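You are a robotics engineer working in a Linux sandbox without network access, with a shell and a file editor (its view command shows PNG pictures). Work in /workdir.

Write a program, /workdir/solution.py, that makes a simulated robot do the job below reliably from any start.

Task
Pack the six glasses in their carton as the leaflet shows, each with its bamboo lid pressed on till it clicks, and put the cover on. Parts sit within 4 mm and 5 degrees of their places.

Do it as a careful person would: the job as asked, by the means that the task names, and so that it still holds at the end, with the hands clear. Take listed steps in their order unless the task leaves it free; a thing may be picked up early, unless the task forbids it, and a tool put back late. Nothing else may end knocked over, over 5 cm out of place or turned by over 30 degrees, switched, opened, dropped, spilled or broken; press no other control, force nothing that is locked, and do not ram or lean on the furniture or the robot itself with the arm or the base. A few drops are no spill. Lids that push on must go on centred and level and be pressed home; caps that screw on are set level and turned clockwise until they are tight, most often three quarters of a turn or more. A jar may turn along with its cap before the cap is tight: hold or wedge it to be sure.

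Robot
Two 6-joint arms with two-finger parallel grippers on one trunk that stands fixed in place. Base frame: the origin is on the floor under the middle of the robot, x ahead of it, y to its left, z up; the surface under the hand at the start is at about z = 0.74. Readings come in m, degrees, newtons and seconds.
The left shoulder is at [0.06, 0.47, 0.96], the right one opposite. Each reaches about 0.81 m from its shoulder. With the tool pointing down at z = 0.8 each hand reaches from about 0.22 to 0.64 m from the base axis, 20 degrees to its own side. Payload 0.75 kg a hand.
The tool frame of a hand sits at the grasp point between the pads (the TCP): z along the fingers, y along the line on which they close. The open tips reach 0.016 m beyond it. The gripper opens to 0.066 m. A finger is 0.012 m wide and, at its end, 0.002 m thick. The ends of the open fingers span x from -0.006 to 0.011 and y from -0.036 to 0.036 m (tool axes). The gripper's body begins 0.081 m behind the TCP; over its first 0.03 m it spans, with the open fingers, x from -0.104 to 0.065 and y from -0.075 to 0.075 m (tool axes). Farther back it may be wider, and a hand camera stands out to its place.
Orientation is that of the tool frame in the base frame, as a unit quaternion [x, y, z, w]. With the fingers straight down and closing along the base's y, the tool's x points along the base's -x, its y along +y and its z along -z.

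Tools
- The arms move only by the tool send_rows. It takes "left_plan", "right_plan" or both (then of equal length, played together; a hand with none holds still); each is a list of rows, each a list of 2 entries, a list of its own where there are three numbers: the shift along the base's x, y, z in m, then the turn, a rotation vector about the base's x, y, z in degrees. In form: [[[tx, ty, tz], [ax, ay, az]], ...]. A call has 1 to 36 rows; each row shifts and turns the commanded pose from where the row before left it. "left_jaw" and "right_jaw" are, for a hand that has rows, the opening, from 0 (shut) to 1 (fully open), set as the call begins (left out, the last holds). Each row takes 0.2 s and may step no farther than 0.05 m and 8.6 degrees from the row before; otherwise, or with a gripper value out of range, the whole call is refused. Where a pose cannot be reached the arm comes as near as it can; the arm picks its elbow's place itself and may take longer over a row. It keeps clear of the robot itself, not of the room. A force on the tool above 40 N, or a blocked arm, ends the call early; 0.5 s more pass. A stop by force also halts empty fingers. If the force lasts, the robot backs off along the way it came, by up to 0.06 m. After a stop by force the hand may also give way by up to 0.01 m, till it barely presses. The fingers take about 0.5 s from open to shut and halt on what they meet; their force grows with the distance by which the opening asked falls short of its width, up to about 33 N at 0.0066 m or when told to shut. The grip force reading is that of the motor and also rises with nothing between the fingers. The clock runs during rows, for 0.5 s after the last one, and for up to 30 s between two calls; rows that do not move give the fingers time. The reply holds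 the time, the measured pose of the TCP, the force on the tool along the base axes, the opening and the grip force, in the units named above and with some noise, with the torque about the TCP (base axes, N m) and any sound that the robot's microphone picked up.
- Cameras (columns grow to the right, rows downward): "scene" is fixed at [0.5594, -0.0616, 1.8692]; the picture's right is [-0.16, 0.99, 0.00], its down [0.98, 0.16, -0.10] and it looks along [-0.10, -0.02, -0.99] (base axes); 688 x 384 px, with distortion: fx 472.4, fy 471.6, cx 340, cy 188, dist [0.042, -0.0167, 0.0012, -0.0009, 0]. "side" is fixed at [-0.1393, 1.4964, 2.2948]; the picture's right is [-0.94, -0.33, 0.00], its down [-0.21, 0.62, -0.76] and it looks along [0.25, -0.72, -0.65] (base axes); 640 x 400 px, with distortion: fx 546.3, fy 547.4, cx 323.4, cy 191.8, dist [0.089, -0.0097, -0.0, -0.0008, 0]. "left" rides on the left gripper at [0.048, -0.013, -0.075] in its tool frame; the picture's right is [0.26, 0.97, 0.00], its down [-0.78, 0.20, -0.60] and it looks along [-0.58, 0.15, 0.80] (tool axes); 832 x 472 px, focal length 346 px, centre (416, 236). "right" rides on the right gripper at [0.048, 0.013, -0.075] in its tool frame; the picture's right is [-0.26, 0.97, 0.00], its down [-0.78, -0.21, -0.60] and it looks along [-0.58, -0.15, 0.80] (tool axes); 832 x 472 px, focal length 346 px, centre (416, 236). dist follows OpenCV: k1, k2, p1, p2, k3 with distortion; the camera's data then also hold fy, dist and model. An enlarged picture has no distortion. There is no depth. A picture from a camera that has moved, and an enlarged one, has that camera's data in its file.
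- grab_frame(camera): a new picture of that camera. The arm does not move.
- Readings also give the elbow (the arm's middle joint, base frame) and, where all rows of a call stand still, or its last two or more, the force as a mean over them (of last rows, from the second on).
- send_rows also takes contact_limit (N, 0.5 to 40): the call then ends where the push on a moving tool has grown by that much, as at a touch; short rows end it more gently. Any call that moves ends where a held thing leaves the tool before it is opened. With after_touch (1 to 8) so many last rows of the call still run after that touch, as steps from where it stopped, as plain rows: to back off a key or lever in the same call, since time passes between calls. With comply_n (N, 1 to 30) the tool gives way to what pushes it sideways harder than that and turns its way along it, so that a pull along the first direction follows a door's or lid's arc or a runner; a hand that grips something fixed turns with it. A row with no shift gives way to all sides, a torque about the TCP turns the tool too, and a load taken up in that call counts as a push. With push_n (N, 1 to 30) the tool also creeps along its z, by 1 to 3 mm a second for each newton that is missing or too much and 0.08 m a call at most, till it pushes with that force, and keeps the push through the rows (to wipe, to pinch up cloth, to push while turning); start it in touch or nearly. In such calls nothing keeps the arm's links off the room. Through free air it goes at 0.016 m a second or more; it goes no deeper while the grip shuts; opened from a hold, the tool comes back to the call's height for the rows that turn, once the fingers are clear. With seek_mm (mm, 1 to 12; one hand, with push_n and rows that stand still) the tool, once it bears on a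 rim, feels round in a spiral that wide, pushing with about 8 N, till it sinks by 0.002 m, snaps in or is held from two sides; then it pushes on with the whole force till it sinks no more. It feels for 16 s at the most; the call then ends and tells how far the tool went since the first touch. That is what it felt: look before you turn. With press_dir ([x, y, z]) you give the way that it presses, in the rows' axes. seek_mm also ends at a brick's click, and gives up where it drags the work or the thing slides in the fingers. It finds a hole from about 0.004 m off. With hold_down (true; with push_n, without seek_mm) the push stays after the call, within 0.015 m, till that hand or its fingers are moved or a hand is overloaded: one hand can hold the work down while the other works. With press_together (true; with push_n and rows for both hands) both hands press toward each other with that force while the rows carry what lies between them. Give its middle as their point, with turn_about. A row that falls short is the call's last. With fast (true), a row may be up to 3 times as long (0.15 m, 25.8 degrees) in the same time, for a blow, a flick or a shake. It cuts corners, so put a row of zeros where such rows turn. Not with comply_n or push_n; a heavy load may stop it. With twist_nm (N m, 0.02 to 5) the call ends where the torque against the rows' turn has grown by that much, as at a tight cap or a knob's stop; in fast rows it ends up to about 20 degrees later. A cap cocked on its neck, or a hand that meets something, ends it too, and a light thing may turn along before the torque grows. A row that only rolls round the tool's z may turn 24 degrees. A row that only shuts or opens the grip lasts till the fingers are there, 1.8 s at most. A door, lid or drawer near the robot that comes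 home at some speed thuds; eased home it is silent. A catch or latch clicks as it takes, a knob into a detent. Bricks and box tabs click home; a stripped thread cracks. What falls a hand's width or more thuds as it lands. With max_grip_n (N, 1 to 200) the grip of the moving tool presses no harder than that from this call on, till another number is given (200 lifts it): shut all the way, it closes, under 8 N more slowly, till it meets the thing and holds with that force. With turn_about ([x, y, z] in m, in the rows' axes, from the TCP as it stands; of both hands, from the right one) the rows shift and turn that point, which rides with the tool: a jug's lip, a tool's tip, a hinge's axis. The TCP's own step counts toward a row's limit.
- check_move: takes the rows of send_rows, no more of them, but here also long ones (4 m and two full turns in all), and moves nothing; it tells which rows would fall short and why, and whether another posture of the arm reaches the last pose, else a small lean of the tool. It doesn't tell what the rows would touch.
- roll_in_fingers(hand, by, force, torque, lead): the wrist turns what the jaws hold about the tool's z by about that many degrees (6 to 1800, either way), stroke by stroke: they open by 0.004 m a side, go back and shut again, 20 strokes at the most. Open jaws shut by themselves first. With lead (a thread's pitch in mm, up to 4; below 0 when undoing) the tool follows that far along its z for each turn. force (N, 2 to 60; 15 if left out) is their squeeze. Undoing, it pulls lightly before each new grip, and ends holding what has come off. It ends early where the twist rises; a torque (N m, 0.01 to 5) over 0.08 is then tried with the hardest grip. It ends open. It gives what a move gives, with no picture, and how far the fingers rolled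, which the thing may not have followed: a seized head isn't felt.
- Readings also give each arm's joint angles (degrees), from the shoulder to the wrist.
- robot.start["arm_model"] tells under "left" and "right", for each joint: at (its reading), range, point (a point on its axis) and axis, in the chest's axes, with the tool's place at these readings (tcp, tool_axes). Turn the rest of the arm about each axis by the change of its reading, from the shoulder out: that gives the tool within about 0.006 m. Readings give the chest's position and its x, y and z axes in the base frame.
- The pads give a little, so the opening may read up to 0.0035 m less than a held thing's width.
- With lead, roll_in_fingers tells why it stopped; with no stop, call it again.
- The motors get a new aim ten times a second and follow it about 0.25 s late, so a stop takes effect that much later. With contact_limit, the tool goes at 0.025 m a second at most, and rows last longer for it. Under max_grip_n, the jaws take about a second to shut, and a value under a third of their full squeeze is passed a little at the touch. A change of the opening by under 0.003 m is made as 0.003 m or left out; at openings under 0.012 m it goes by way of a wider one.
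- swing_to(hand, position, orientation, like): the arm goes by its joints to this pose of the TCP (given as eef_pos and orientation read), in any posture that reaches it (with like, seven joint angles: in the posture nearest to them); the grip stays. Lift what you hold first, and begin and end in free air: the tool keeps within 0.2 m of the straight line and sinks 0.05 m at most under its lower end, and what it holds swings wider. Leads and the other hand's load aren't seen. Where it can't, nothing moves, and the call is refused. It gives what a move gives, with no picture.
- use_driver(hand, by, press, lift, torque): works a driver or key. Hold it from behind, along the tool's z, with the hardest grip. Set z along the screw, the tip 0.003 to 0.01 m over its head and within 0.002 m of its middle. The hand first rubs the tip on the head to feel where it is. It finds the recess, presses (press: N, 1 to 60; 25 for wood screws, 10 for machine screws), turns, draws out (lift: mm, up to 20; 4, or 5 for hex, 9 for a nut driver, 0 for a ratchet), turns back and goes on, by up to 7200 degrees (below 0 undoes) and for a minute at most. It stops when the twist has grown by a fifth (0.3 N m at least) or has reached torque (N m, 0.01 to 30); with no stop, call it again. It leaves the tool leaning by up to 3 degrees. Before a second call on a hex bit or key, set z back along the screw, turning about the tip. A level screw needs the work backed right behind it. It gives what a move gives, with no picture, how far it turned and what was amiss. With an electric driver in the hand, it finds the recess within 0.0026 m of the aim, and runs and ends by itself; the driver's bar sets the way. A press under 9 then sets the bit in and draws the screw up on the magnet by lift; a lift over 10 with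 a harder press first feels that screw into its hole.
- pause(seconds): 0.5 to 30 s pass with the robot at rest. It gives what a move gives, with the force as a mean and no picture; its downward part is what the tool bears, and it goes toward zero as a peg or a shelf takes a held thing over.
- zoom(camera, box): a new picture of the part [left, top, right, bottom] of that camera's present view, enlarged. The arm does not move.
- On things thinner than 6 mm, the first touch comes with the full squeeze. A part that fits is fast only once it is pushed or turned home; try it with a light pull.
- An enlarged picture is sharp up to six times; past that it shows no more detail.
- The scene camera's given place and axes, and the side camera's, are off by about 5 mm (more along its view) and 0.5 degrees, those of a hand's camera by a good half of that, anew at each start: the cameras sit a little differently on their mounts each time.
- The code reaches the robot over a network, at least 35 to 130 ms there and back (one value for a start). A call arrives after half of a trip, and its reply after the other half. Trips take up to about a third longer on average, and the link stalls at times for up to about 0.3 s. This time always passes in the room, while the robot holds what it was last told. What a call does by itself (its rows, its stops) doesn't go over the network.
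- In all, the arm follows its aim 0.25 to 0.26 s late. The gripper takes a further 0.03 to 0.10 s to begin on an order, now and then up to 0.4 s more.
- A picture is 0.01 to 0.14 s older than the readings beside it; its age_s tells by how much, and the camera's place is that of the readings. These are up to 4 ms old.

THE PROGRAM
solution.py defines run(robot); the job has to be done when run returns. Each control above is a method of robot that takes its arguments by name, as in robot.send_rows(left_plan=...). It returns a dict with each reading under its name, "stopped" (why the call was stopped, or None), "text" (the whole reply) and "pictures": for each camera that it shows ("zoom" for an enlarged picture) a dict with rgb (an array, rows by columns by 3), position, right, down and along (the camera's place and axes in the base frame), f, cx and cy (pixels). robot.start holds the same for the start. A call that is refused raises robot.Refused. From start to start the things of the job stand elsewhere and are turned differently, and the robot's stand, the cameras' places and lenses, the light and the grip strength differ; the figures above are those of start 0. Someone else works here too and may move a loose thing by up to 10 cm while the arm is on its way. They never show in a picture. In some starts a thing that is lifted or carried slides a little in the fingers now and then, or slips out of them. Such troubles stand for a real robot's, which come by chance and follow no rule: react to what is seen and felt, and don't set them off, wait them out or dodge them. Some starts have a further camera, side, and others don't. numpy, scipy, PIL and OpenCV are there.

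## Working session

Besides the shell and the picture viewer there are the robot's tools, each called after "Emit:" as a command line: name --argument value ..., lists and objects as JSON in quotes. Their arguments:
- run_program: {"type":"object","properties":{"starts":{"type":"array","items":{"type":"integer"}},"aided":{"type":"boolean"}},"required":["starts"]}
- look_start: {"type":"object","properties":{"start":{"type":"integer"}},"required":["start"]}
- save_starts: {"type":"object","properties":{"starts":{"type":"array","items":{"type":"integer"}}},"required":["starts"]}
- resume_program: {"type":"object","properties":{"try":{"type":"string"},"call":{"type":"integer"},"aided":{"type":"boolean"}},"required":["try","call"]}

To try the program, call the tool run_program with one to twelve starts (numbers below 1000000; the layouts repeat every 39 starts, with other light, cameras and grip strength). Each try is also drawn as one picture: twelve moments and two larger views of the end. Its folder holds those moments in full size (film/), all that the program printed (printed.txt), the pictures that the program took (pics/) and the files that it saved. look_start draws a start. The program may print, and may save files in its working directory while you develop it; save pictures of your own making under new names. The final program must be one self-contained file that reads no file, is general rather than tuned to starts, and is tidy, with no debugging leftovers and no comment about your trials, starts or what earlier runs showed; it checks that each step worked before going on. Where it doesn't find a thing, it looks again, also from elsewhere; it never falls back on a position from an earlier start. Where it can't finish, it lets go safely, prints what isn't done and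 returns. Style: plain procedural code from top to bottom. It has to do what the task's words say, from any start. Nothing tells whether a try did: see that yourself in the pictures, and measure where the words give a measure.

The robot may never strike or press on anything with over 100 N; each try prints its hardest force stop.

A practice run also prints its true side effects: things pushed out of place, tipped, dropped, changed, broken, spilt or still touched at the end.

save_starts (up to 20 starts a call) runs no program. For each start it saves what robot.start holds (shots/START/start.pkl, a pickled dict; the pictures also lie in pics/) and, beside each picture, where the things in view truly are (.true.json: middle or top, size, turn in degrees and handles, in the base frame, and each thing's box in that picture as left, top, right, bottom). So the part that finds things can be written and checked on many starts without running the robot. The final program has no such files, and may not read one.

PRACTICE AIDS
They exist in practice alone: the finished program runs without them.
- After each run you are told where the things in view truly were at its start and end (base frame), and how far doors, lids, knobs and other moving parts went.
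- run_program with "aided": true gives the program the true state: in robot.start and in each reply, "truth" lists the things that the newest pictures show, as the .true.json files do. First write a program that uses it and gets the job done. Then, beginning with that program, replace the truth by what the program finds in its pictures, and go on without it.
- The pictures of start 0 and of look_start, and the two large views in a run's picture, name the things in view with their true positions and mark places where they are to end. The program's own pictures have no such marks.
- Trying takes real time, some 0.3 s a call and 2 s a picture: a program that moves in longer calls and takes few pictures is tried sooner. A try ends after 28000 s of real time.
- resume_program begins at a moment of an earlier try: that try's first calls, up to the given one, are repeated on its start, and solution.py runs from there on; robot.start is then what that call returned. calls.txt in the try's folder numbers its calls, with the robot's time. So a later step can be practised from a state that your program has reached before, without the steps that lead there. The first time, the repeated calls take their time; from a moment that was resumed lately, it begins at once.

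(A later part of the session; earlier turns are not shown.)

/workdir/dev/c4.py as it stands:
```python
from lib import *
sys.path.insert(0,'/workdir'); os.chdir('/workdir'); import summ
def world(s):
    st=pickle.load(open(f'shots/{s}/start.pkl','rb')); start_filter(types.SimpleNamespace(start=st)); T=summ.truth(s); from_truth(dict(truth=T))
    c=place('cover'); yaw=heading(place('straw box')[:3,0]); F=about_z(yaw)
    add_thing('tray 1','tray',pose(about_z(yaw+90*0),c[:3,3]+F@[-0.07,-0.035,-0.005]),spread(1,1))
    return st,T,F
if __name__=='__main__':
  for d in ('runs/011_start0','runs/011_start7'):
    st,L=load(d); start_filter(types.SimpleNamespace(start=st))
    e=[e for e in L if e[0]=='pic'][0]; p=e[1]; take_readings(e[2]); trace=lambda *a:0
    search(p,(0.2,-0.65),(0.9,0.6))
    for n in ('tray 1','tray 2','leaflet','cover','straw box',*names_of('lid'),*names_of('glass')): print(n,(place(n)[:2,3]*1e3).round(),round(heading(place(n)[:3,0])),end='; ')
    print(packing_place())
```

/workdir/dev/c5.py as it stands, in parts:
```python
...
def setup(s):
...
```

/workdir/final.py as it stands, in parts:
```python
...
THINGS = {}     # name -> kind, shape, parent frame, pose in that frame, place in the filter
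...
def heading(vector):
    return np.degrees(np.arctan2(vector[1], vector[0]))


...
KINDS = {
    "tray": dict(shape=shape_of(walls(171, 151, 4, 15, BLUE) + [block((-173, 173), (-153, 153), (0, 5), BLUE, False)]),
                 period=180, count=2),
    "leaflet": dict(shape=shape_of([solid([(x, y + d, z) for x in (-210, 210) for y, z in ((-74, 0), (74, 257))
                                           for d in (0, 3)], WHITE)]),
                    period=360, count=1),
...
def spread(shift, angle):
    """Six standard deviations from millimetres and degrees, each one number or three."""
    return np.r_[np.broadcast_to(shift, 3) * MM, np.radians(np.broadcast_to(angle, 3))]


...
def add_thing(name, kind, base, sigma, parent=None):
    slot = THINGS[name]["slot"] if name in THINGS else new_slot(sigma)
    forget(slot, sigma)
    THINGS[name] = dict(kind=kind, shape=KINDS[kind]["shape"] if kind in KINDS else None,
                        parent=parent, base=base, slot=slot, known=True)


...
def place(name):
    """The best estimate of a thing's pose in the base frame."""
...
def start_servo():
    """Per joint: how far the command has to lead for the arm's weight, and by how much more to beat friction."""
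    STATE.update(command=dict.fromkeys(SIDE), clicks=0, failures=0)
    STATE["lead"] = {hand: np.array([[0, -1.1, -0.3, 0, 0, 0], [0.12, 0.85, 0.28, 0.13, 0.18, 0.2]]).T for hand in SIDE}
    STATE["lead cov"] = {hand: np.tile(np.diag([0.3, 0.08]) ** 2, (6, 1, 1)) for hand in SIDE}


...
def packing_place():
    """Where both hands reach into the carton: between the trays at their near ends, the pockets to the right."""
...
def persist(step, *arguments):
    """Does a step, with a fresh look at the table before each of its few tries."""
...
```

```bash
cd /workdir; ls runs/058_start1048 runs/058_start1048/film; ls runs/058_start1048/pics | head -50; cat runs/058_start1048/printed.txt; tail -30 runs/058_start1048/calls.txt | cut -c1-200; cat dev/lib.py; cat mk.sh; cat fin.sh
```

```text
runs/058_start1048:
calls.txt
film
film.png
pics
printed.txt
solution.py

runs/058_start1048/film:
00_0s.png
01_6s.png
02_35s.png
03_43s.png
04_54s.png
05_70s.png
06_81s.png
07_95s.png
08_101s.png
09_108s.png
10_127s.png
11_132s.png
000_left.json
000_left.png
000_right.json
000_right.png
000_scene.json
000_scene.png
000_side.json
000_side.png
007_zoom.json
007_zoom.png
008_zoom.json
008_zoom.png
009_zoom.json
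009_zoom.png
010_zoom.json
010_zoom.png
011_zoom.json
011_zoom.png
012_zoom.json
012_zoom.png
013_zoom.json
013_zoom.png
014_zoom.json
014_zoom.png
015_zoom.json
015_zoom.png
016_zoom.json
016_zoom.png
017_zoom.json
017_zoom.png
020_left.json
020_left.png
022_left.json
022_left.png
025_left.json
025_left.png
027_left.json
027_left.png
030_zoom.json
030_zoom.png
031_zoom.json
031_zoom.png
032_zoom.json
032_zoom.png
033_zoom.json
033_zoom.png
034_zoom.json
034_zoom.png
035_zoom.json
035_zoom.png
Stopped: the lid 3 cannot be moved. Not in place: long divider, short divider, short divider, straw box, brush tube, glass, glass, glass, glass, glass, glass, lid, lid, lid, lid, lid, lid, cover
66 120.4 s zoom
67 120.5 s zoom
68 120.6 s zoom
69 120.8 s zoom
70 120.9 s zoom
71 121.0 s zoom
72 123.2 s zoom
73 123.3 s zoom
74 123.4 s zoom
75 123.5 s zoom
76 123.7 s zoom
77 123.8 s zoom
78 126.0 s zoom
79 126.1 s zoom
80 126.2 s zoom
81 126.4 s zoom
82 126.5 s zoom
83 126.7 s zoom
84 128.9 s zoom
85 129.0 s zoom
86 129.1 s zoom
87 129.3 s zoom
88 129.4 s zoom
89 129.5 s zoom
90 131.8 s zoom
91 131.9 s zoom
92 132.1 s zoom
93 132.2 s zoom
94 132.3 s zoom
95 132.4 s zoom
import glob,pickle,sys,time,types,os
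for f in sorted(glob.glob('/workdir/src/[a-z]_*.py')): exec(compile(open(f).read(),f,'exec'))
np.set_printoptions(precision=3,suppress=True,linewidth=190)
def load(d): return pickle.load(open(d+'/log.pkl','rb'))
KN={'six-cell carton':'carton','carton cover':'cover','small can glass':'glass','small bamboo lid':'lid'}
def true_pose(t): return pose(about_z(t['yaw']),[*t['centre'][:2],t['foot_top_z'][0]])
def from_truth(st,sig=None):
    n={}
    for t in st['truth']:
        k=KN.get(t['name'],t['name']); n[k]=n.get(k,0)+1
        add_thing(k if KINDS[k]['count']==1 else f'{k} {n[k]}',k,true_pose(t),spread((.4,.4,.05),(.02,.02,.4)) if sig is None else sig)
def draw(picture,names,sc=1,gamma=1):
    im=cv2.resize((255*(picture['rgb'][:,:,::-1]/255.)**gamma).astype(np.uint8),None,fx=sc,fy=sc,interpolation=cv2.INTER_CUBIC)
    for name in names:
        E=expected_edges(name,picture)
        if len(E['points'])==0: continue
        wh,w=seen_edges(picture,E,4); ok=(w*(np.abs(wh)<1.2)).max(1)>0.3
        for p,o,su in zip(E['pixels'],ok,E['sure']): cv2.circle(im,tuple(np.round(((p+0.5)*sc-0.5)*8).astype(int)),6,((0,255,0) if o else (0,0,255)) if su else ((255,255,0) if o else (255,0,255)),-1,cv2.LINE_AA,3)
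    return im
def tile(ims,cols,out='/workdir/v/a.png',sc=1):
    h=max(i.shape[0] for i in ims); w=max(i.shape[1] for i in ims); rows=(len(ims)+cols-1)//cols
    S=np.zeros((rows*h,cols*w,3),np.uint8)
    for k,i in enumerate(ims): r,c=divmod(k,cols); S[r*h:r*h+i.shape[0],c*w:c*w+i.shape[1]]=i
    cv2.imwrite(out,S if sc==1 else cv2.resize(S,None,fx=sc,fy=sc,interpolation=cv2.INTER_AREA))
def note(*a): pass
def trace(*a): print(*a)
_dl=open('/workdir/dev/devlog.py').read(); exec(_dl[_dl.index('def restore'):_dl.index('def save')])
def run_dir(d):
    g=glob.glob(f'/workdir/runs/{d}'); return g[0]
def get_pic(d,n,_c={}):
    if d not in _c: _c.clear(); _c[d]=load(run_dir(d))
    lens,L=_c[d]; e=[e for e in L if e[0]=='pic' and e[1]==n][0]; restore(e[3],lens); p=dict(e[2])
    p['rgb']=cv2.imdecode(p['png'],1) if p['png'] is not None else cv2.imread(pic_file(d,n))[:,:,::-1].copy()
    return p
def get_ck(d,label):
    n,snap_,lens=pickle.load(open(f'{run_dir(d)}/ck_{label}.pkl','rb')); restore(snap_,lens)
def pic_file(d,n):
    C=[int(l.split()[0]) for l in open(run_dir(d)+'/calls.txt') if l.split()[-1] in('zoom','grab_frame')]
    F=sorted([f for f in glob.glob(run_dir(d)+'/pics/*.png') if not os.path.basename(f).startswith('000')],key=lambda f:int(os.path.basename(f).split('_')[0]))
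    return F[C.index(n)-len(C)]
def scatter(x,y,title='',w=400,h=300,c=None):
    im=np.full((h,w,3),255,np.uint8); x=np.array(x,float); y=np.array(y,float)
    lo=np.array([x.min(),y.min()]); sp=np.array([np.ptp(x),np.ptp(y)])+1e-9
    f=lambda a,b:(int(10+(a-lo[0])/sp[0]*(w-20)),int(h-20-(b-lo[1])/sp[1]*(h-40)))
    cv2.line(im,f(0,lo[1]),f(0,lo[1]+sp[1]),(200,200,200)); cv2.line(im,f(lo[0],0),f(lo[0]+sp[0],0),(200,200,200))
    for i,(a,b) in enumerate(zip(x,y)): cv2.circle(im,f(a,b),2,(200,0,0) if c is None or not c[i] else (0,0,220),-1)
    cv2.putText(im,f'{title} x {lo[0]:.2f}..{lo[0]+sp[0]:.2f} y {lo[1]:.2f}..{lo[1]+sp[1]:.2f}',(3,13),0,0.45,(0,0,0)); return im
#!/bin/bash
# mk.sh STOP [run label]
cd /workdir; cat src/[a-z]_*.py dev/devlog.py ${MAIN:-dev/m1.py} > solution.py
echo "STOP='$1'" >> solution.py
if [ -n "$2" ]; then echo "RESUME=('$2','$3')" >> solution.py; grep "===== $3" runs/$2/trace.txt; else echo "RESUME=None" >> solution.py; fi
python3 -m py_compile solution.py
#!/bin/bash
# builds the final file
cd /workdir; python3 - <<'P'
import glob
parts=[''.join(l for l in open(f) if '# DEV' not in l).strip('\n') for f in sorted(glob.glob('src/[a-z]_*.py'))]
open('final.py','w').write('\n\n\n'.join(parts)+'\n')
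P
python3 -m py_compile final.py; wc -l final.py; awk 'length>120{print FILENAME":"FNR": "length}' final.py
```

View /workdir/runs/058_start1048/film.png

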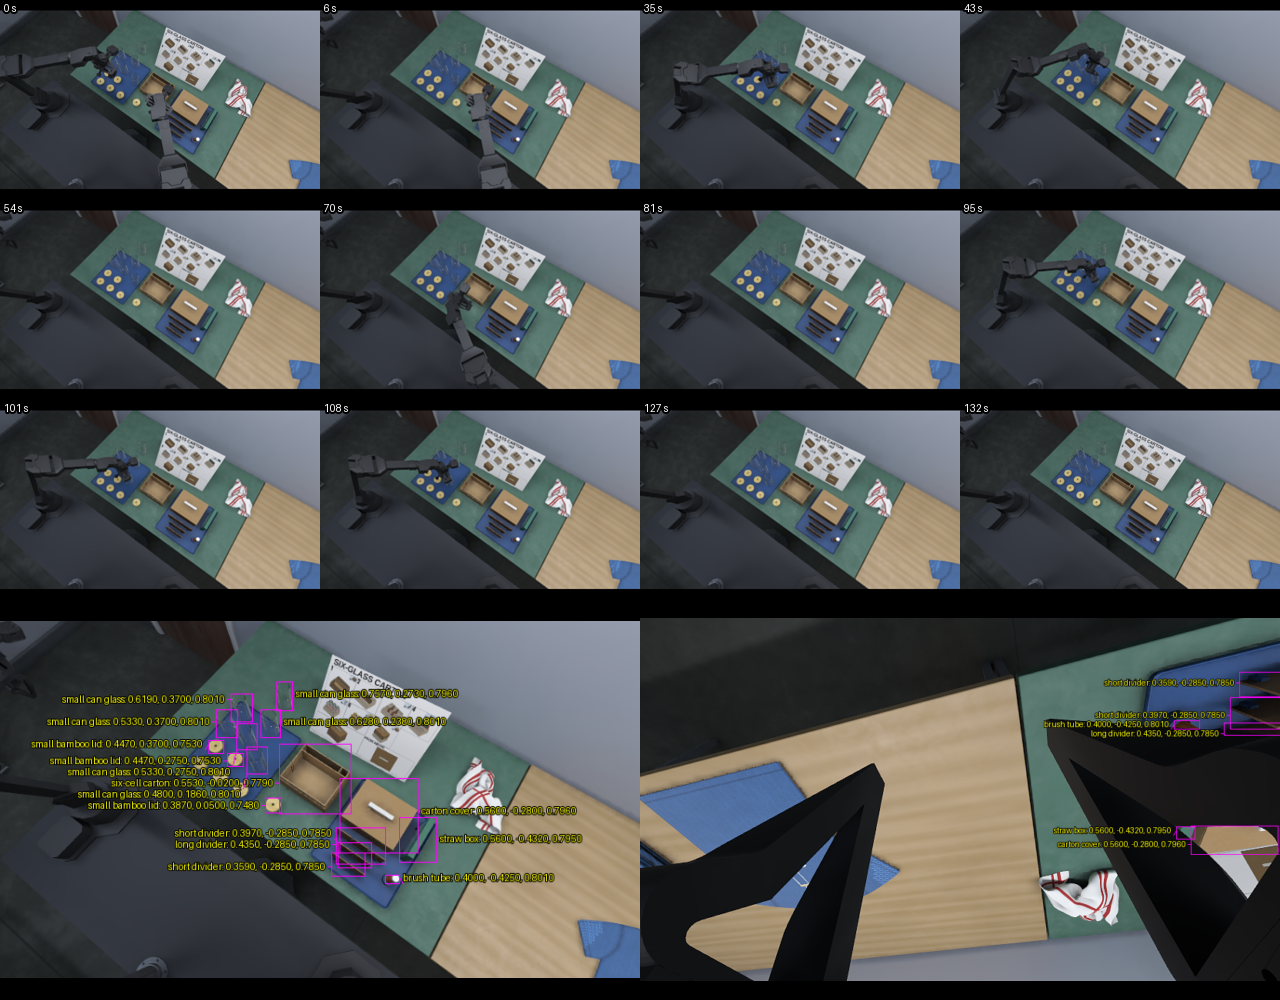

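```bash
cd /workdir; python3 -c "
from PIL import Image
import glob
for d in sorted(glob.glob('runs/058_*')):
    print(d, Image.open(d+'/film.png').size, Image.open(sorted(glob.glob(d+'/film/*'))[-1]).size, open(d+'/printed.txt').read().strip()[:80], open(d+'/calls.txt').read().splitlines()[-1])
"; cut -c1-100 runs/058_start1048/calls.txt | head -70
```

```text
runs/058_start1038 (1280, 1000) (640, 400) All is packed, the lids have clicked and the cover is on. 941 1202.3 s send_rows
runs/058_start1039 (1280, 1000) (640, 400) All is packed, the lids have clicked and the cover is on. 981 1422.5 s send_rows
runs/058_start1040 (1280, 1000) (640, 400) All is packed, the lids have clicked and the cover is on. 1006 1279.2 s send_rows
runs/058_start1041 (1280, 1000) (640, 400) All is packed, the lids have clicked and the cover is on. 992 1291.2 s send_rows
runs/058_start1042 (1280, 1000) (640, 400) All is packed, the lids have clicked and the cover is on. 1011 1328.3 s send_rows
runs/058_start1043 (1280, 1000) (640, 400) All is packed, the lids have clicked and the cover is on. 1003 1356.8 s send_rows
runs/058_start1044 (1280, 1000) (640, 400) All is packed, the lids have clicked and the cover is on. 952 1182.5 s send_rows
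runs/058_start1045 (1280, 1000) (640, 400) All is packed, the lids have clicked and the cover is on. 957 1204.6 s send_rows
runs/058_start1046 (1280, 1000) (640, 400) All is packed, the lids have clicked and the cover is on. 1067 1384.9 s send_rows
runs/058_start1047 (1280, 1000) (640, 400) All is packed, the lids have clicked and the cover is on. 951 1203.4 s send_rows
runs/058_start1048 (1280, 1000) (640, 400) Stopped: the lid 3 cannot be moved. Not in place: long divider, short divider, s 95 132.4 s zoom
runs/058_start1049 (1280, 1000) (640, 400) All is packed, the lids have clicked and the cover is on. 965 1372.2 s send_rows
1 0.8 s swing_to
2 6.2 s send_rows
3 7.0 s swing_to
4 12.8 s send_rows
5 12.9 s zoom
6 13.1 s zoom
7 13.2 s zoom
8 13.4 s zoom
9 13.6 s zoom
10 13.8 s zoom
11 13.9 s zoom
12 14.1 s zoom
13 14.3 s zoom
14 14.5 s zoom
15 14.7 s zoom
16 34.8 s send_rows
17 34.9 s grab_frame
18 38.6 s send_rows
19 38.7 s grab_frame
20 43.4 s send_rows
21 43.4 s grab_frame
22 46.8 s send_rows
23 46.9 s grab_frame
24 54.0 s send_rows
25 54.1 s zoom
26 54.2 s zoom
27 54.3 s zoom
28 54.5 s zoom
29 54.6 s zoom
30 54.7 s zoom
31 61.3 s send_rows
32 61.4 s grab_frame
33 65.1 s send_rows
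34 65.2 s grab_frame
35 69.7 s send_rows
36 69.8 s grab_frame
37 73.4 s send_rows
38 73.5 s grab_frame
39 80.8 s send_rows
40 80.9 s zoom
41 81.0 s zoom
42 81.1 s zoom
43 81.2 s zoom
44 81.4 s zoom
45 81.5 s zoom
46 84.0 s send_rows
47 90.2 s send_rows
48 90.3 s zoom
49 92.8 s send_rows
50 92.8 s zoom
51 95.3 s send_rows
52 96.8 s send_rows
53 99.2 s send_rows
54 99.3 s grab_frame
55 101.1 s send_rows
56 101.2 s grab_frame
57 103.3 s send_rows
58 105.4 s send_rows
59 105.5 s grab_frame
60 106.4 s send_rows
61 107.9 s send_rows
62 110.9 s send_rows
63 112.2 s send_rows
64 112.2 s zoom
65 120.3 s send_rows
66 120.4 s zoom
67 120.5 s zoom
68 120.6 s zoom
69 120.8 s zoom
70 120.9 s zoom
```

Emit:
save_starts --starts '[1048]'

```text
shots/1048: start.pkl, pics/000_scene.true.json, pics/000_right.true.json, pics/000_left.true.json, pics/000_side.true.json
```

```bash
cd /workdir; cat dev/c5.py; echo ------; cat dev/c6.py; echo -----; cat dev/m1.py; echo ----; cat dev/devlog.py
```

```text
from c4 import *
import c4
def setup(s):
    st,T,F=world(s)
    L=np.array([t['centre'][:2] for t in T if 'lid' in t['name']]); G=np.array([t['centre'][:2] for t in T if 'glass' in t['name']])
    ontray=[t for t in T if t['foot_top_z'][0]>0.744]
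    Gt=np.array([t['centre'][:2] for t in ontray if 'glass' in t['name']])@F[:2,:2]
    c=np.array([Gt[:,0].min()-0.043,(Gt[:,1].min()+Gt[:,1].max())/2])
    add_thing('tray 2','tray',pose(F,F@[*c,0.74]),spread(1,1))
    n=len(L)
    for y in (-0.095,0,0.095):
        if n<6: n+=1; add_thing(f'lid {n}','lid',pose(F,F@[c[0]-0.126,c[1]+y,0.745]),spread(1,1))
    add_thing('leaflet','leaflet',pose(F@about_z(-90),F@[c[0]+0.29,c[1]-0.36,0.74]),spread(1,1))
    return missing()
if __name__=='__main__':
    import lib
    G=lib.__dict__
    OUT=[]
    G['press_home']=lambda *a:True
    def carry(name,plan,berth=0):
        T=(place(plan['parent']) if plan['parent'] else np.eye(4))@plan['target']
        add_thing(name,THINGS[name]['kind'],plan['target'],spread(1,1),plan['parent']); return True
    G['carry']=carry; G['park_both']=lambda:0; G['check_things']=lambda:0
    G['trace']=lambda *a: OUT.append(a[1][:2]+a[2][0].upper()+str(a[4])+'/'+a[5][6:9] if a[0]=='plan' else str(a))
    for s in map(int,sys.argv[1:]):
        OUT.clear(); t=time.time(); m=setup(s); start_servo()
        try:
            persist(bring_carton); OUT.append('|')
            for p in PACKING: persist(pack,*p)
        except Unfinished as e: OUT.append('FAIL '+str(e))
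        print(s,m or '',packing_place()[:2,3].round(2),'%.0fs'%(time.time()-t),*OUT,flush=True)
------
from c5 import *
import lib
G=lib.__dict__
OUT=[]
G['press_home']=lambda *a:True
def carry(name,plan,berth=0):
    add_thing(name,THINGS[name]['kind'],plan['target'],spread(1,1),plan['parent']); return True
G['carry']=carry; G['park_both']=lambda:0; G['check_things']=lambda:0
SC=[]
def tr(*a):
    if a[0]=='plan':
        if THINGS[a[1]]['kind'] in('glass','lid','cover'): SC.append((float(a[5][6:]),a[1],a[4]))
    else: OUT.append(str(a[1:])[:60])
G['trace']=tr
ang=float(sys.argv[1])
for s in range(39):
    OUT.clear(); SC.clear(); t=time.time(); m=setup(s); start_servo()
    try:
        persist(bring_carton)
        for i,p in enumerate(PACKING):
            persist(pack,*p)
            if i==6: add_thing('carton','carton',place('carton')@in_carton(0,18,0,ang)@in_carton(0,-18,0),spread(1,1))
    except Unfinished as e: OUT.append('FAIL '+str(e))
    if OUT or min(SC)[0]<0.3: print(ang,s,'%.0fs'%(time.time()-t),len(SC),sorted(SC)[:2],*OUT[-2:],flush=True)
print('done',ang)
-----
def run(robot):
    robot=Counting(robot)
    steps=[('calibrate',lambda:[persist(calibrate,h) for h in SIDE]),('carton',lambda:persist(bring_carton))]
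    labels=['long','short0','short1','straw','tube']+[f'{k}{i}' for k in('glass','lid') for i in range(6)]+['cover']
    steps+=[(l,lambda p=p:persist(pack,*p)) for l,p in zip(labels,PACKING)]+[('park',lambda:0)]
    if RESUME:
        n,snap_,lens=pickle.load(open(f'/workdir/runs/{RESUME[0]}/ck_{RESUME[1]}.pkl','rb')); robot.n=n; STATE['robot']=robot; restore(snap_,lens); load_first(FIRST if 'FIRST' in globals() else RESUME[0])
        steps=steps[[l for l,_ in steps].index(RESUME[1].rstrip('_')):]
    else:
        start_filter(robot); start_servo()
    try:
        try:
            for label,step in steps:
                checkpoint(label)
                if label==STOP: return
                step()
            print('DONE')
        except Unfinished as e: print('UNFINISHED',label,e); trace('UNFINISHED',e)
        clear_hands()
    finally: save(); print('cpu %.0f'%time.process_time(),'calls',robot.n)
----
import pickle, time, os
cv2.setNumThreads(1)
np.set_printoptions(precision=2,suppress=True,linewidth=200)
LOG=[]; TRACE=open('trace.txt','w')
class Counting:
    def __init__(s,robot,n=0): s.robot=robot; s.n=n; s.start=robot.start; s.Refused=robot.Refused
    def __getattr__(s,k):
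        def f(**a):
            r=getattr(s.robot,k)(**a); s.n+=1
            if r.get('heard'): trace('SOUND',k,r['heard'])
            return r
        return f
def trace(*a):
    print('%4d %5.0f'%(STATE['robot'].n,STATE['reply']['time']),*a,file=TRACE,flush=True)
def note(what,*a):
    if what=='call':
        LOG.append(('call',STATE['robot'].n,a[0],{k:v for k,v in a[1].items() if 'plan' not in k},{k:v for k,v in a[2].items() if k not in('pictures','truth')},{h:place(h) for h in SIDE},dict(STATE.get('command',{}))))
        keys=STATE.setdefault('keys',set(a[2])|{'pictures'})
        extra=None
        snd=[l for l in a[2]['text'].splitlines() if any(w in l.lower() for w in('sound','click','thud','heard','microph'))]
        if extra: trace('SOUND',extra)
    elif what=='move': LOG.append(('move',STATE['robot'].n)+a)
    elif what=='picture':
        p={k:v for k,v in a[0].items() if k not in('log','rgb')}
        p['png']=cv2.imencode('.png',a[0]['rgb'],[cv2.IMWRITE_PNG_COMPRESSION,1])[1] if 'position' not in p else None
        LOG.append(('pic',STATE['robot'].n,p,snapshot()))
def snapshot():
    S={k:(v.copy() if hasattr(v,'copy') else v) for k,v in STATE.items() if k not in('robot','lens','reply','first picture','pictures')}
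    S['reply']={k:v for k,v in STATE['reply'].items() if k not in('pictures','text','arm_model')}
    import copy
    return copy.deepcopy((S,{n:{k:v for k,v in t.items() if k!='shape'} for n,t in THINGS.items()}))
def checkpoint(label):
    pickle.dump((STATE['robot'].n,snapshot(),STATE['lens']),open(f'ck_{label}.pkl','wb')); trace('=====',label)
def restore(snap,lens):
    import copy
    S,T=copy.deepcopy(snap); STATE.update({'holders':[],**S}); STATE['lens']=lens; THINGS.clear(); THINGS.update(T)
    for n,t in T.items(): t['shape']=KINDS[t['kind']]['shape'] if t['kind'] in KINDS else room_shape(200) if n=='room' else gripper_shape(round(S['reply'][n+'_width']/MM*2)/2) if n in SIDE else None
def save(): pickle.dump((STATE.get('lens'),LOG),open('log.pkl','wb'))
def load_first(d):
    lens,L=pickle.load(open(f'/workdir/runs/{d}/log.pkl','rb')); p=dict([e for e in L if e[0]=='pic'][0][2]); p['rgb']=cv2.imdecode(p['png'],1); STATE['first picture']=p
```

```bash
cd /workdir; cat src/h_steps.py
```

```text
# ---------------------------------------------------------------- looking

def snap(hand, names):
    """A picture from a hand's camera, enlarged where the named things fill only a part of it."""
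    lens, camera = STATE["lens"][hand], place(hand + " camera")
    size = np.array(lens["rgb"].shape[1::-1])
    corners = np.vstack([apply(place(name), THINGS[name]["shape"]["corners"]) for name in names])
    pixels = np.clip(project(lens, camera, corners), 0, size)
    sharpest = np.linalg.norm(corners.mean(0) - camera[:3, 3]) / lens["f"] / (0.35 * MM)
    scale = min(sharpest, *(size / (np.ptp(pixels, axis=0) + 40)))
    if scale < 1.25:
        return grabbed(hand)
    first = np.clip((pixels.min(0) + pixels.max(0) - size / scale) / 2, 0, size - size / scale)
    picture = zoomed(hand, [*first, *(first + size / scale)])
    note("picture", picture)  # DEV
    return picture


def look(hands, names):
    """Fits the named things to new pictures from these hands. Tells of each if it is there; None if it is hidden."""
    pictures = STATE["pictures"] = [snap(hand, names) for hand in hands]
    names = sorted(names, key=lambda name: THINGS[name]["kind"] == "glass")        # glass is the easiest to mistake
    shares = [follow(name, pictures) for name in names]
    trace(" look", *hands, *["%s:%s" % (n, "-" if s is None else "%.2f" % s) for n, s in zip(names, shares)])  # DEV
    return {name: None if share is None else bool(share >= 0.55) for name, share in zip(names, shares)}


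def go(hand, goal, rise=0.0, drop=0.0):
    """Takes a hand, with what it holds, round all obstacles to drop above the goal."""
    load = held_by(hand)
    points = THINGS[hand]["shape"]["points"]
    if load:
        points = np.vstack([points, apply(local_pose(load), THINGS[load]["shape"]["points"])])
    poses = lowest_way(hand, place(hand), goal, points, obstacles({hand, load}), rise, drop)
    if poses is None:
        raise Mishap(f"the {hand} hand has no free way")
    move(hand, poses)


def park(hand):
    rest = tool_pose([0.22, 0.72 * SIDE[hand], 1.08])
    if apart(place(hand), rest)[0] > 0.05:
        go(hand, rest, rise=np.clip(0.96 - place(hand)[2, 3], 0, 0.1))


def park_both():
    """Parks the hands; the left one waits if the right one is in its way."""
    with suppress(Mishap):
        park("left")
    park("right")
    park("left")


def watch(hand, target):
    """Sets a hand's camera to look at a place in the carton from the side of its own shoulder."""
    point = np.r_[0.6 * target[:2, 3] + 0.4 * place("carton")[:2, 3], TABLE_Z + 0.1]
    view = best_view(hand, point, heading(point - shoulder(hand)), 25, 0.35)
    if STATE["reply"][hand + "_width"] < 0.06:
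        set_jaw(hand, 0.066)
    if apart(view, place(hand))[0] > 0.025:
        go(hand, view)


def missing():
    return [name for kind in KINDS for name in names_of(kind) if not THINGS[name]["known"] and kind != "leaflet"]


def try_lying(name, kind, frame, picture):
    """How well a thing fits the picture as this kind near this pose, and its pose then. Known lids do not count."""
    before = saved_filter()
    reset(name, frame, None, 8, kind)
    share, found = fit(name, [picture], 0.3) or 0, place(name)
    restore_filter(before)
    THINGS[name]["known"] = False
    taken = any(THINGS[lid]["known"] and apart(place(lid), found)[0] < 0.015 for lid in names_of("lid"))
    return 0 if taken else share, found


def survey(name, spot, kinds, postures):
    """Looks from three sides whether a thing lies on a spot as one of these kinds, about in one of these postures."""
    point = apply(spot, (0, 0, 0.02))
    hand = "left" if point[1] > 0 else "right"
    guesses = [dict(kind=kind, frame=spot @ posture, share=-0.002 * lean(posture))
               for kind, posture in product(kinds, postures)]
    for swing in (-50, 50, 0):
        with suppress(Mishap):
            go(hand, best_view(hand, point, heading(point - shoulder(hand)) + swing, 0, 0.25))
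        reset(name, spot, None, 8, kinds[0])
        picture = snap(hand, [name])
        for guess in guesses:
            share, found = try_lying(name, guess["kind"], guess["frame"], picture)
            if found[2, 3] > spot[2, 3] - 6 * MM:
                guess.update(frame=found if share >= 0.55 else guess["frame"], share=guess["share"] + share / 3)
    trace("survey", name, point, np.array([guess["share"] for guess in guesses]))  # DEV
    best = max(guesses, key=lambda guess: guess["share"])
    if best["share"] >= 0.55:
        reset(name, best["frame"], None, 3, best["kind"])
        fit(name, [picture])
        trace("found", best["kind"], place(name)[:3, 3] / MM, lean(place(name)))  # DEV
    park(hand)


def find_glass(name, picture, low, high):
    """Seeks a glass that lies on its side. Its outline tells which end is the mouth."""
    spots = [frame for _, frame in likely_poses("fallen glass", picture, low, high) if vacant(name, frame)]
    for spot in spots[:4]:
        if not THINGS[name]["known"]:
            survey(name, standing(name, spot), ["fallen glass"], [pose(), pose(about_z(180))])


def find_lid(name, picture, low, high):
    """Seeks a lid that may lie either way up, level or cocked, on the table or on a packed glass."""
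    THINGS[name]["known"] = False
    lids = [place(lid) for lid in names_of("lid") if THINGS[lid]["known"]]
    spots = [standing(name, frame) for score, frame in likely_poses("lid", picture, low, high) if score > 0.4]
    spots = [spot for spot in spots if all(apart(spot, lid)[0] > 0.015 for lid in lids)
             and all(depth_in(footprint(other), spot[:2, 3]) < 0 for other in loose_things(("carton", "leaflet")))][:3]
    packed = filter(None, [thing_at("glass", in_carton(*cell), "carton") for cell in CELLS])
    spots += [place(glass) @ ON_GLASS for glass in packed if not thing_at("lid", ON_GLASS, glass)]
    cocked = [pose(about_z(yaw) @ about_y(20), (0, 0, 0.008)) for yaw in range(0, 360, 60)]
    for spot in spots:
        if not THINGS[name]["known"]:
            survey(name, spot, ["lid", "flipped lid"], [pose()] + cocked)


def find_missing():
    """Searches with the scene camera, the arms out of its way, and then with the hands' cameras.

    A glass that does not stand anywhere, or a lid that has got lost, may have slipped from the fingers and fallen.
    """
    low, high = (0.2, -0.7), (0.85, 0.62)
    park_both()
    picture = wide_picture("scene", low, high)
    lost_lids = unknown("lid") if "first picture" in STATE else []
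    STATE.setdefault("first picture", picture)
    search(picture, low, high)
    for name in lost_lids:
        find_lid(name, picture, low, high)
    for name in unknown("glass", "fallen glass"):
        find_glass(name, picture, low, high)
    for x, y in ((0.4, 0.35), (0.4, 0.05), (0.62, 0.3), (0.3, 0.55)):
        for hand in SIDE:
            if missing() and held_by(hand) is None:
                point = np.array([x, y * SIDE[hand], 0.8])
                go(hand, best_view(hand, point, heading(point - shoulder(hand)), 0, 0.35))
                search(grabbed(hand), point[:2] - 0.2, point[:2] + 0.2)
                park(hand)
    if missing():
        raise Mishap("cannot find: " + ", ".join(missing()))


def astray(names, picture):
    """Those of the things that should show in a picture, but are not where they stood."""
    before, result = saved_filter(), []
    shares = []  # DEV
    for name in names:
        doubt(name, 1.5)
        share = fit(name, [picture])
        restore_filter(before)
        if share is not None and share < 0.4:
            result.append(name)
        shares.append("%s:%s" % (name[:2] + name[-1], "-" if share is None else "%.0f" % (100 * share)))  # DEV
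    if result or picture["camera"] == "scene camera": trace("check", *shares, "MISSING" * bool(result))  # DEV
    return result


def check_things():
    """Makes sure that the loose things still stand where they did, and finds those that do not."""
    if not missing():
        loose = loose_things(HANDLING)
        outlines = np.vstack([footprint(name)[:, 0] * MM for name in loose])
        for name in astray(loose, wide_picture("scene", outlines.min(0), outlines.max(0))):
            THINGS[name]["known"] = False
    if missing():
        find_missing()


def calibrate(hand):
    """Looks at the carton and its neighbours from several sides, which shows how the arm's readings are off."""
    confirmed = 0
    for swing, tilt, distance in ((0, 10, 0.33), (40, 30, 0.27), (-40, 30, 0.27), (0, 0, 0.22)):
        point = apply(place("carton"), (0, 0, 0.06))
        go(hand, best_view(hand, point, heading(point - shoulder(hand)) + swing, tilt, distance))
        picture = grabbed(hand)
        shares = [fit(name, [picture]) for name in (hand, "carton", "cover", "long divider", *names_of("lid"))]
        trace("calibrate", hand, *["-" if s is None else "%.2f" % s for s in shares])  # DEV
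        confirmed += (shares[1] or 0) >= 0.55
    park(hand)
    if confirmed < 3:
        raise Mishap(f"the {hand} hand does not see the carton where it should be")


# ---------------------------------------------------------------- taking and putting

def feet_error(name, target):
    """How far the foot of a thing is off its target pose: sideways and in height, at its worst corners."""
    corners = THINGS[name]["shape"]["corners"]
    feet = corners[corners[:, 2] < 2.5 * MM]
    error = apply(place(name), feet) - apply(target, feet)
    return np.linalg.norm(error[:, :2], axis=1).max(), error[:, 2].max()


def holds(plan):
    """Whether the fingers stand as far apart as the planned grip should keep them."""
    width = STATE["reply"][plan["hand"] + "_width"]
    return max(plan["width"] - 4.5 * MM, 0.7 * MM) < width < plan["width"] + 2.5 * MM


def take(name, plan):
    """Grips a thing, looking at it and at its neighbours on the way in."""
    hand, grip, expected = plan["hand"], plan["grip"], place(name)
    neighbours = [other for other in loose_things(HANDLING)
                  if other != name and depth_in(footprint(other), expected[:2, 3]) > -0.14]
    set_jaw(hand, 0.066)
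    go(hand, backed(expected @ grip))
    for distance in (0.036, 0):
        if not look([hand], [name])[name] or apart(place(name), expected)[0] > 0.015:
            THINGS[name]["known"] = THINGS[name]["parent"] is not None
            raise Mishap(f"the {name} is not where it was")
        if STATE["failures"] < 2 and astray(neighbours, STATE["pictures"][0]):
            raise Mishap(f"something beside the {name} has been moved")
        if abs(STATE["reply"][hand + "_width"] - plan["wide"]) > 0.004 and distance == 0:
            set_jaw(hand, plan["wide"])
        for _ in range(4):
            glide(hand, backed(place(name) @ grip, distance))
            error = (inverse(backed(place(name) @ grip, distance)) @ place(hand))[:3, 3]
            if np.abs(error / (1.5, 1.2, 1.8)).max() < MM:
                break
    trace(" at grip", ((inverse(place(name) @ grip) @ place(hand))[:3, 3] / MM).round(1))  # DEV
    set_jaw(hand, 0, HANDLING[THINGS[name]["kind"]]["squeeze"])
    trace(" width %.1f" % (STATE["reply"][hand + "_width"] / MM), STATE["reply"][hand + "_grip_force"])  # DEV
    if not holds(plan):
        let_go(hand, plan["wide"])
        raise Mishap(f"the {name} is not in the fingers")
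    if THINGS[name]["kind"] not in (*FREE_STANDING, "carton") and not THINGS[name]["parent"]:
        STATE["holders"].append(footprint(name))        # what kept it upright stays on the tray
    slip = inverse(place(hand)) @ place(name) @ grip
    reset(name, pose(turn(turn_vector(slip[:3, :3]) * [0, 1, 0]), slip[:3, 3] * [1, 0, 1]) @ inverse(grip), hand, 1)
    STATE["clicks"] = 0


def let_go(hand, opening):
    """Stops pressing, opens the fingers no wider than there is room for, and draws them back."""
    play(hand, [STATE["joints"][hand] + STATE["lead"][hand][:, 0]])
    set_jaw(hand, opening)
    glide(hand, backed(place(hand), 0.06))
    set_jaw(hand, 0.066)


def target_of(plan, height=0.0):
    """The pose at this height over the place to which a plan leads, moved aside by the plan's present aim."""
    base = place(plan["parent"]) if plan["parent"] else np.eye(4)
    return raised(base @ pose(position=(*plan["aim"], 0)) @ plan["target"], height)


def tool_for(name, plan, height):
    """The tool pose that holds the thing at this height over its target."""
    return target_of(plan, height) @ inverse(local_pose(name))


def lineage(name):
    """The things in which a thing sits, outermost first, and the thing itself."""
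    return lineage(THINGS[name]["parent"]) + [name] if name else []


def inspect(name, plan):
    """Looks at a held thing and, with both hands' cameras, at what it goes into. Returns whether it was seen."""
    doubt(name, 0.2)
    seen = look(SIDE if plan["parent"] else [plan["hand"]], lineage(plan["parent"]) + [name])
    trace("  off %.1f height %.1f lean %.1f" % (*np.array(feet_error(name, target_of(plan))) / MM, lean(place(name))),  # DEV
          "Fz", resistance(plan["hand"]), "slip", (apply(local_pose(name) @ plan["grip"], PAD) - PAD) / MM,  # DEV
          np.degrees(turn_vector((local_pose(name) @ plan["grip"])[:3, :3])))  # DEV
    if not holds(plan):
        raise Mishap(f"the {name} has left the tool")
    if plan["parent"] and seen["carton"] is False:
        raise Mishap("the carton is not where it was")
    return seen[name]


def line_up(name, plan, height, tries):
    """Brings a held thing right over its target, at this height. Where the arm sags, the thing may have touched."""
    for leeway in (1 + 0.15 * np.arange(tries)) * MM:
        glide(plan["hand"], tool_for(name, plan, height), 0.005)
        off, reached = feet_error(name, target_of(plan))
        if off < leeway or reached < height - 4 * MM:
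            inspect(name, plan)
            if feet_error(name, target_of(plan))[0] < leeway + 0.2 * MM:
                return


def lift_off(name, plan, height):
    """Lifts a thing that has caught to this height over its target.

    A glass is twisted, lest it drag a divider up. The carton may turn along, so if need be it is twisted back.
    """
    hand = plan["hand"]
    if THINGS[name]["kind"] == "glass":
        loose = target_of(plan, feet_error(name, target_of(plan))[1] + 1.5 * MM)
        angles = (20, -20) if heading((inverse(packing_place()) @ place("carton"))[:3, 0]) < 3 else (-20, 20)
        twisted = [loose @ pose(about_z(angle)) @ inverse(local_pose(name)) for angle in angles]
        glide(hand, max(twisted, key=lambda tool: min(ease(hand, tool), 5)), 0.004)
    glide(hand, raised(place(hand), max(height - feet_error(name, target_of(plan))[1], 0) + 2 * MM), 0.005)
    doubt(name, 1)
    inspect(name, plan)


def lower(name, plan):
    """Lowers a held thing in short steps past every rim; a glass keeps a berth to the dividers meanwhile.

    Where the thing is held up, it is lifted off, lined up again and tried a little to the side.
    """
    hand, kind = plan["hand"], THINGS[name]["kind"]
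    rims = np.array(HANDLING[kind]["rims"]) * MM
    stops = list(rims + 4 * MM)
    stops[0] += np.interp(STATE["joints"][hand][2], (35, 55), (7, 0)) * MM        # a stretched arm may sag
    berth = 1.5 * np.sign(plan["target"][:2, 3].round(3)) * (kind == "glass")
    sidesteps = [(0, 0), (0, 0), (1, 1), (-1, -1), (1, -1), (-1, 1), (2, 0), (-2, 0), (0, 2), (0, -2)]
    level, stalls = stops[0], 0
    for _ in range(60):
        plan["aim"] = (1.2 * np.array(sidesteps[0]) + berth) * MM
        if level in stops:
            line_up(name, plan, level, 6 if level == stops[0] else 3)
        height = min(feet_error(name, target_of(plan))[1], rims[0] + 4 * MM)
        if height < rims[-1] - 3 * MM:
            plan["aim"] -= berth * MM
        if height < 7 * MM:
            plan["aim"] = np.zeros(2)
            return
        passing = any(abs(height - stop) < 5 * MM for stop in stops) or level in stops
        ahead = [stop for stop in stops if stop < min(level, height - 2 * MM)]
        level = max(height - (9 if passing or stalls else 14) * MM, 3 * MM, *ahead)
        glide(hand, tool_for(name, plan, level), 0.004)
        if passing:
            inspect(name, plan)
        reached = feet_error(name, target_of(plan))[1]
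        borne = resistance(hand) > 3 or (resistance(hand) > 1 and np.abs(reached - rims).min() < 1.2 * MM)
        stalls = stalls + 1 + borne if reached - level > max(3.5 * MM, 0.5 * (height - level)) else 0
        if stalls: trace("  stall", stalls, "%.1f to %.1f reached %.1f" % (height / MM, level / MM, reached / MM), resistance(hand))  # DEV
        if stalls >= 2:
            level, stalls = min([stop for stop in stops if stop > reached + MM], default=stops[0]), 0
            lift_off(name, plan, level)
            sidesteps.pop(0)
            if not sidesteps:
                break
        elif stalls:
            level = reached
    raise Mishap(f"the {name} does not go in")


def put(name, plan):
    """Carries a held thing to its target, sets it down and lets go."""
    hand, parent = plan["hand"], plan["parent"]
    plan["aim"] = np.zeros(2)
    glide(hand, pulled_in(hand, raised(place(hand), 0.035)))
    if not holds(plan):
        raise Mishap(f"the {name} has left the tool")
    look([hand], [name])
    go(hand, tool_for(name, plan, 0), drop=plan["drop"])
    if parent:
        watch(OTHER[hand], target_of(plan))
    if not inspect(name, plan) and parent and not look([hand], [name])[name]:
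        raise Mishap(f"the {name} cannot be made out in the fingers")
    if parent:
        lower(name, plan)
    else:
        glide(hand, tool_for(name, plan, 5 * MM))
    proud = 2 * MM * bool(parent and THINGS[name]["kind"] == "lid")       # a lid is only laid on for now
    for force in (0, 1.5, 4) if proud else (1.5, 4, 8) if parent else (1.5, 3):
        glide(hand, tool_for(name, plan, proud), 0.004, push=force, point=place(name)[:3, 3])
        trace("  push", force, np.array(feet_error(name, target_of(plan))) / MM, resistance(hand))  # DEV
        seen = inspect(name, plan)
        if feet_error(name, target_of(plan))[1] < proud + 2.5 * MM:
            break
    if parent and (proud and seen is False or feet_error(name, target_of(plan))[1] > proud + 4 * MM):
        raise Mishap(f"the {name} is not seen to be all the way down")
    if parent:
        reset(name, inverse(place(parent)) @ place(name), parent, 1.5)
    elif THINGS[name]["kind"] in RIGHTING and lean(place(name)) > 45:
        upright, _, frame = RIGHTING[THINGS[name]["kind"]]
        reset(name, standing(name, place(name) @ frame), None, 2, upright)
    else:
        reset(name, standing(name, place(name)), None, 2)
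    let_go(hand, plan["narrow"])
    confirm(name, plan)


def confirm(name, plan):
    """Looks at a thing that has been let go; if need be, once more from elsewhere."""
    hands = SIDE if plan["parent"] else [plan["hand"]]
    if not look(hands, lineage(name))[name]:
        point = apply(place(name), (0, 0, KINDS[THINGS[name]["kind"]]["top"] * MM))
        go(plan["hand"], best_view(plan["hand"], point, heading(point - shoulder(plan["hand"])), 0, 0.22))
        if not look([plan["hand"]], lineage(name))[name]:
            THINGS[name].update(parent=None, known=False)
            raise Mishap(f"the {name} is not where it was let go")
    trace("placed", name, "off %.1f height %.1f lean %.1f" % (*np.array(feet_error(name, target_of(plan))) / MM, lean(place(name))))  # DEV


def lose(name, plan):
    """Frees the hand after a thing has slipped out. Over its target, it may have fallen into place."""
    over_target = feet_error(name, target_of(plan))[0] < 0.01
    THINGS[name].update(parent=None, known=False)
    let_go(plan["hand"], plan["narrow"])
    if over_target:
        reset(name, plan["target"], plan["parent"], 2)
        confirm(name, plan)


def carry(name, plan):
    """Makes a planned move. A thing that will not go to its target is put back where it was."""
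    hand = plan["hand"]
    back = dict(plan, parent=THINGS[name]["parent"], target=local_pose(name), drop=max(plan["drop"], 0.04))
    if plan["parent"] and not STATE["failures"]:
        watch(OTHER[hand], target_of(plan))
    reaching = apply(backed(place(name) @ plan["grip"]), gripper_shape(66)["points"])
    crowded = clearance(reaching, obstacles(set(THINGS) - {OTHER[hand]}), 0.05) < 0.05
    if crowded or STATE["failures"] or not plan["parent"]:
        park(OTHER[hand])
    take(name, plan)
    for attempt, goal in enumerate((plan, plan, plan, back, back)):
        try:
            if attempt == 2:
                park_both()
                check_things()
            if attempt:
                doubt(hand, 1.5)
                doubt(name, 3)
            put(name, goal)
            if goal is plan:
                return
            raise Mishap(f"the {name} had to be put back")
        except Mishap as mishap:
            trace("MISHAP in carry", mishap, STATE["reply"][hand + "_width"])  # DEV
            if held_by(hand) and ("left the tool" in str(mishap) or not holds(plan)):
                lose(name, goal)
            if held_by(hand) is None:
                raise
    raise Unfinished(f"the {name} can be neither put in its place nor put back")


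def press_home(lid, plan):
    """Presses on the middle of a lid with the fingertips, harder each time, until it has clicked.

    A lid that stops the fingers too high is not forced; it has to be looked at anew.
    """
    hand, top = plan["hand"], apply(place(lid), (0, 0, KINDS["lid"]["top"] * MM))
    rotation = (target_of(plan) @ plan["grip"])[:3, :3]
    touch = pose(rotation, top - rotation @ np.array([8 if plan["tilt"] else 3, 0, 15.5]) * MM)
    set_jaw(hand, 0.02)
    go(hand, touch, drop=0.025)
    glide(hand, raised(touch, 0.005))
    clicks = STATE["clicks"]
    for force in (13, 21) if clicks else (13, 21, 27, 31):
        glide(hand, touch, 0.004, push=force, point=top)
        trace("  press", force, ((inverse(touch) @ place(hand))[:3, 3] / MM).round(1), STATE["reply"][hand + "_contact_force"])  # DEV
        too_high = place(hand)[2, 3] > touch[2, 3] + 3 * MM
        if STATE["clicks"] > clicks or too_high:
            break
    glide(hand, raised(touch, 0.04))
    if not STATE["clicks"]:
        if too_high:
            THINGS[lid].update(parent=None, known=False)
        raise Mishap(f"the {lid} has not clicked")


def set_down(hand):
    """Lowers what a hand still holds until something bears it, and lets go."""
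    for _ in range(40):
        if resistance(hand) > 3:
            break
        glide(hand, raised(place(hand), -0.01))
    THINGS[held_by(hand)].update(parent=None, known=False)
    let_go(hand, 0.066)
```

```bash
cd /workdir/dev; cat c4.py | head -40; cat > c7.py <<'P'
from c5 import *
import lib
G=lib.__dict__
s=int(sys.argv[1])
print(setup(s)); start_servo()
for n in THINGS:
    if THINGS[n]['kind'] in KINDS: print(n, place(n)[:3,3].round(3), round(heading(place(n)[:3,0])))
def carry(name,plan,berth=0):
    print('carry',name,plan['hand'],plan['tilt'],plan['target'][:3,3]); add_thing(name,THINGS[name]['kind'],plan['target'],spread(1,1),plan['parent']); return True
G['carry']=carry; G['park_both']=lambda:0; G['check_things']=lambda:0; G['press_home']=lambda *a:True
print(packing_place()[:3,3])
try: persist(bring_carton)
except Unfinished as e: print('FAIL',e)
P
python3 c7.py 1048
```

```text
from lib import *
sys.path.insert(0,'/workdir'); os.chdir('/workdir'); import summ
def world(s):
    st=pickle.load(open(f'shots/{s}/start.pkl','rb')); start_filter(types.SimpleNamespace(start=st)); T=summ.truth(s); from_truth(dict(truth=T))
    c=place('cover'); yaw=heading(place('straw box')[:3,0]); F=about_z(yaw)
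    add_thing('tray 1','tray',pose(about_z(yaw+90*0),c[:3,3]+F@[-0.07,-0.035,-0.005]),spread(1,1))
    return st,T,F
if __name__=='__main__':
  for d in ('runs/011_start0','runs/011_start7'):
    st,L=load(d); start_filter(types.SimpleNamespace(start=st))
    e=[e for e in L if e[0]=='pic'][0]; p=e[1]; take_readings(e[2]); trace=lambda *a:0
    search(p,(0.2,-0.65),(0.9,0.6))
    for n in ('tray 1','tray 2','leaflet','cover','straw box',*names_of('lid'),*names_of('glass')): print(n,(place(n)[:2,3]*1e3).round(),round(heading(place(n)[:3,0])),end='; ')
    print(packing_place())
[]
tray 1 [ 0.49  -0.315  0.74 ] 0
tray 2 [0.469 0.26  0.74 ] 0
leaflet [ 0.759 -0.099  0.74 ] -90
carton [ 0.553 -0.02   0.74 ] -90
cover [ 0.56  -0.28   0.745] -90
long divider [ 0.435 -0.285  0.745] -90
short divider 1 [ 0.397 -0.285  0.745] -90
short divider 2 [ 0.359 -0.285  0.745] -90
straw box [ 0.56  -0.432  0.745] 0
brush tube [ 0.4   -0.425  0.745] 90
glass 1 [0.533 0.37  0.745] 90
glass 2 [0.533 0.275 0.745] 130
glass 3 [0.512 0.151 0.745] -8
glass 4 [0.619 0.37  0.745] -150
glass 5 [0.628 0.238 0.745] -145
glass 6 [0.757 0.273 0.74 ] -40
lid 1 [0.447 0.37  0.745] 90
lid 2 [0.447 0.275 0.745] 145
lid 3 [0.387 0.05  0.74 ] -89
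lid 4 [0.343 0.166 0.745] 0
lid 5 [0.343 0.26  0.745] 0
lid 6 [0.343 0.356 0.745] 0
[0.4   0.001 0.74 ]
plan lid 3 left tilt 5.0 score 0.93 yaw -44 to -14
carry lid 3 left 5.0 [0.425 0.185 0.745]
plan carton right tilt 15.0 score 7.88 yaw 0 to -90
carry carton right 15.0 [0.4   0.001 0.74 ]
```

```bash
cd /workdir; ./mk.sh long; grep -c . solution.py
```

```text
1646
```

Emit:
run_program --starts '[1048]'

```text
start 1048: the program ran to its end; ended at 134 s after 95 calls; force stops 0; side effects: none; picture: runs/060_start1048/film.png
truly, at the start (base frame, m): six-cell carton middle [0.553, -0.02, 0.779], turned -90.0 degrees; small can glass middle [0.533, 0.37, 0.801], turned 90.0 degrees; small can glass middle [0.533, 0.275, 0.801], turned 130.0 degrees; small can glass middle [0.512, 0.151, 0.801], turned -8.0 degrees; small can glass middle [0.619, 0.37, 0.801], turned -150.0 degrees; small can glass middle [0.628, 0.238, 0.801], turned -145.0 degrees; small can glass middle [0.757, 0.273, 0.796], turned -40.0 degrees; long divider middle [0.435, -0.285, 0.785], turned -90.0 degrees; short divider middle [0.397, -0.285, 0.785], turned -90.0 degrees; short divider middle [0.359, -0.285, 0.785], turned -90.0 degrees; straw box middle [0.56, -0.432, 0.795], turned 0.0 degrees; brush tube middle [0.4, -0.425, 0.801], turned 90.0 degrees; carton cover middle [0.56, -0.28, 0.796], turned -90.0 degrees; small bamboo lid middle [0.447, 0.37, 0.753], turned 90.0 degrees; small bamboo lid middle [0.447, 0.275, 0.753], turned 145.0 degrees; small bamboo lid middle [0.387, 0.05, 0.748], turned -89.0 degrees
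truly, at the end (base frame, m): six-cell carton middle [0.553, -0.02, 0.779], turned -90.0 degrees; small can glass middle [0.533, 0.37, 0.801], turned 90.0 degrees; small can glass middle [0.533, 0.275, 0.801], turned 130.0 degrees; small can glass middle [0.481, 0.186, 0.801], turned -8.0 degrees; small can glass middle [0.619, 0.37, 0.801], turned -150.0 degrees; small can glass middle [0.628, 0.238, 0.801], turned -145.0 degrees; small can glass middle [0.757, 0.273, 0.796], turned -40.0 degrees; long divider middle [0.435, -0.285, 0.785], turned -90.0 degrees; short divider middle [0.397, -0.285, 0.785], turned -90.0 degrees; short divider middle [0.359, -0.285, 0.785], turned -90.0 degrees; straw box middle [0.56, -0.432, 0.795], turned 0.0 degrees; brush tube middle [0.4, -0.425, 0.801], turned 90.0 degrees; carton cover middle [0.56, -0.28, 0.796], turned -90.0 degrees; small bamboo lid middle [0.447, 0.37, 0.753], turned 90.0 degrees; small bamboo lid middle [0.447, 0.275, 0.753], turned 145.0 degrees; small bamboo lid middle [0.387, 0.05, 0.748], turned -89.0 degrees
UNFINISHED carton the lid 3 cannot be moved
cpu 35 calls 95
```

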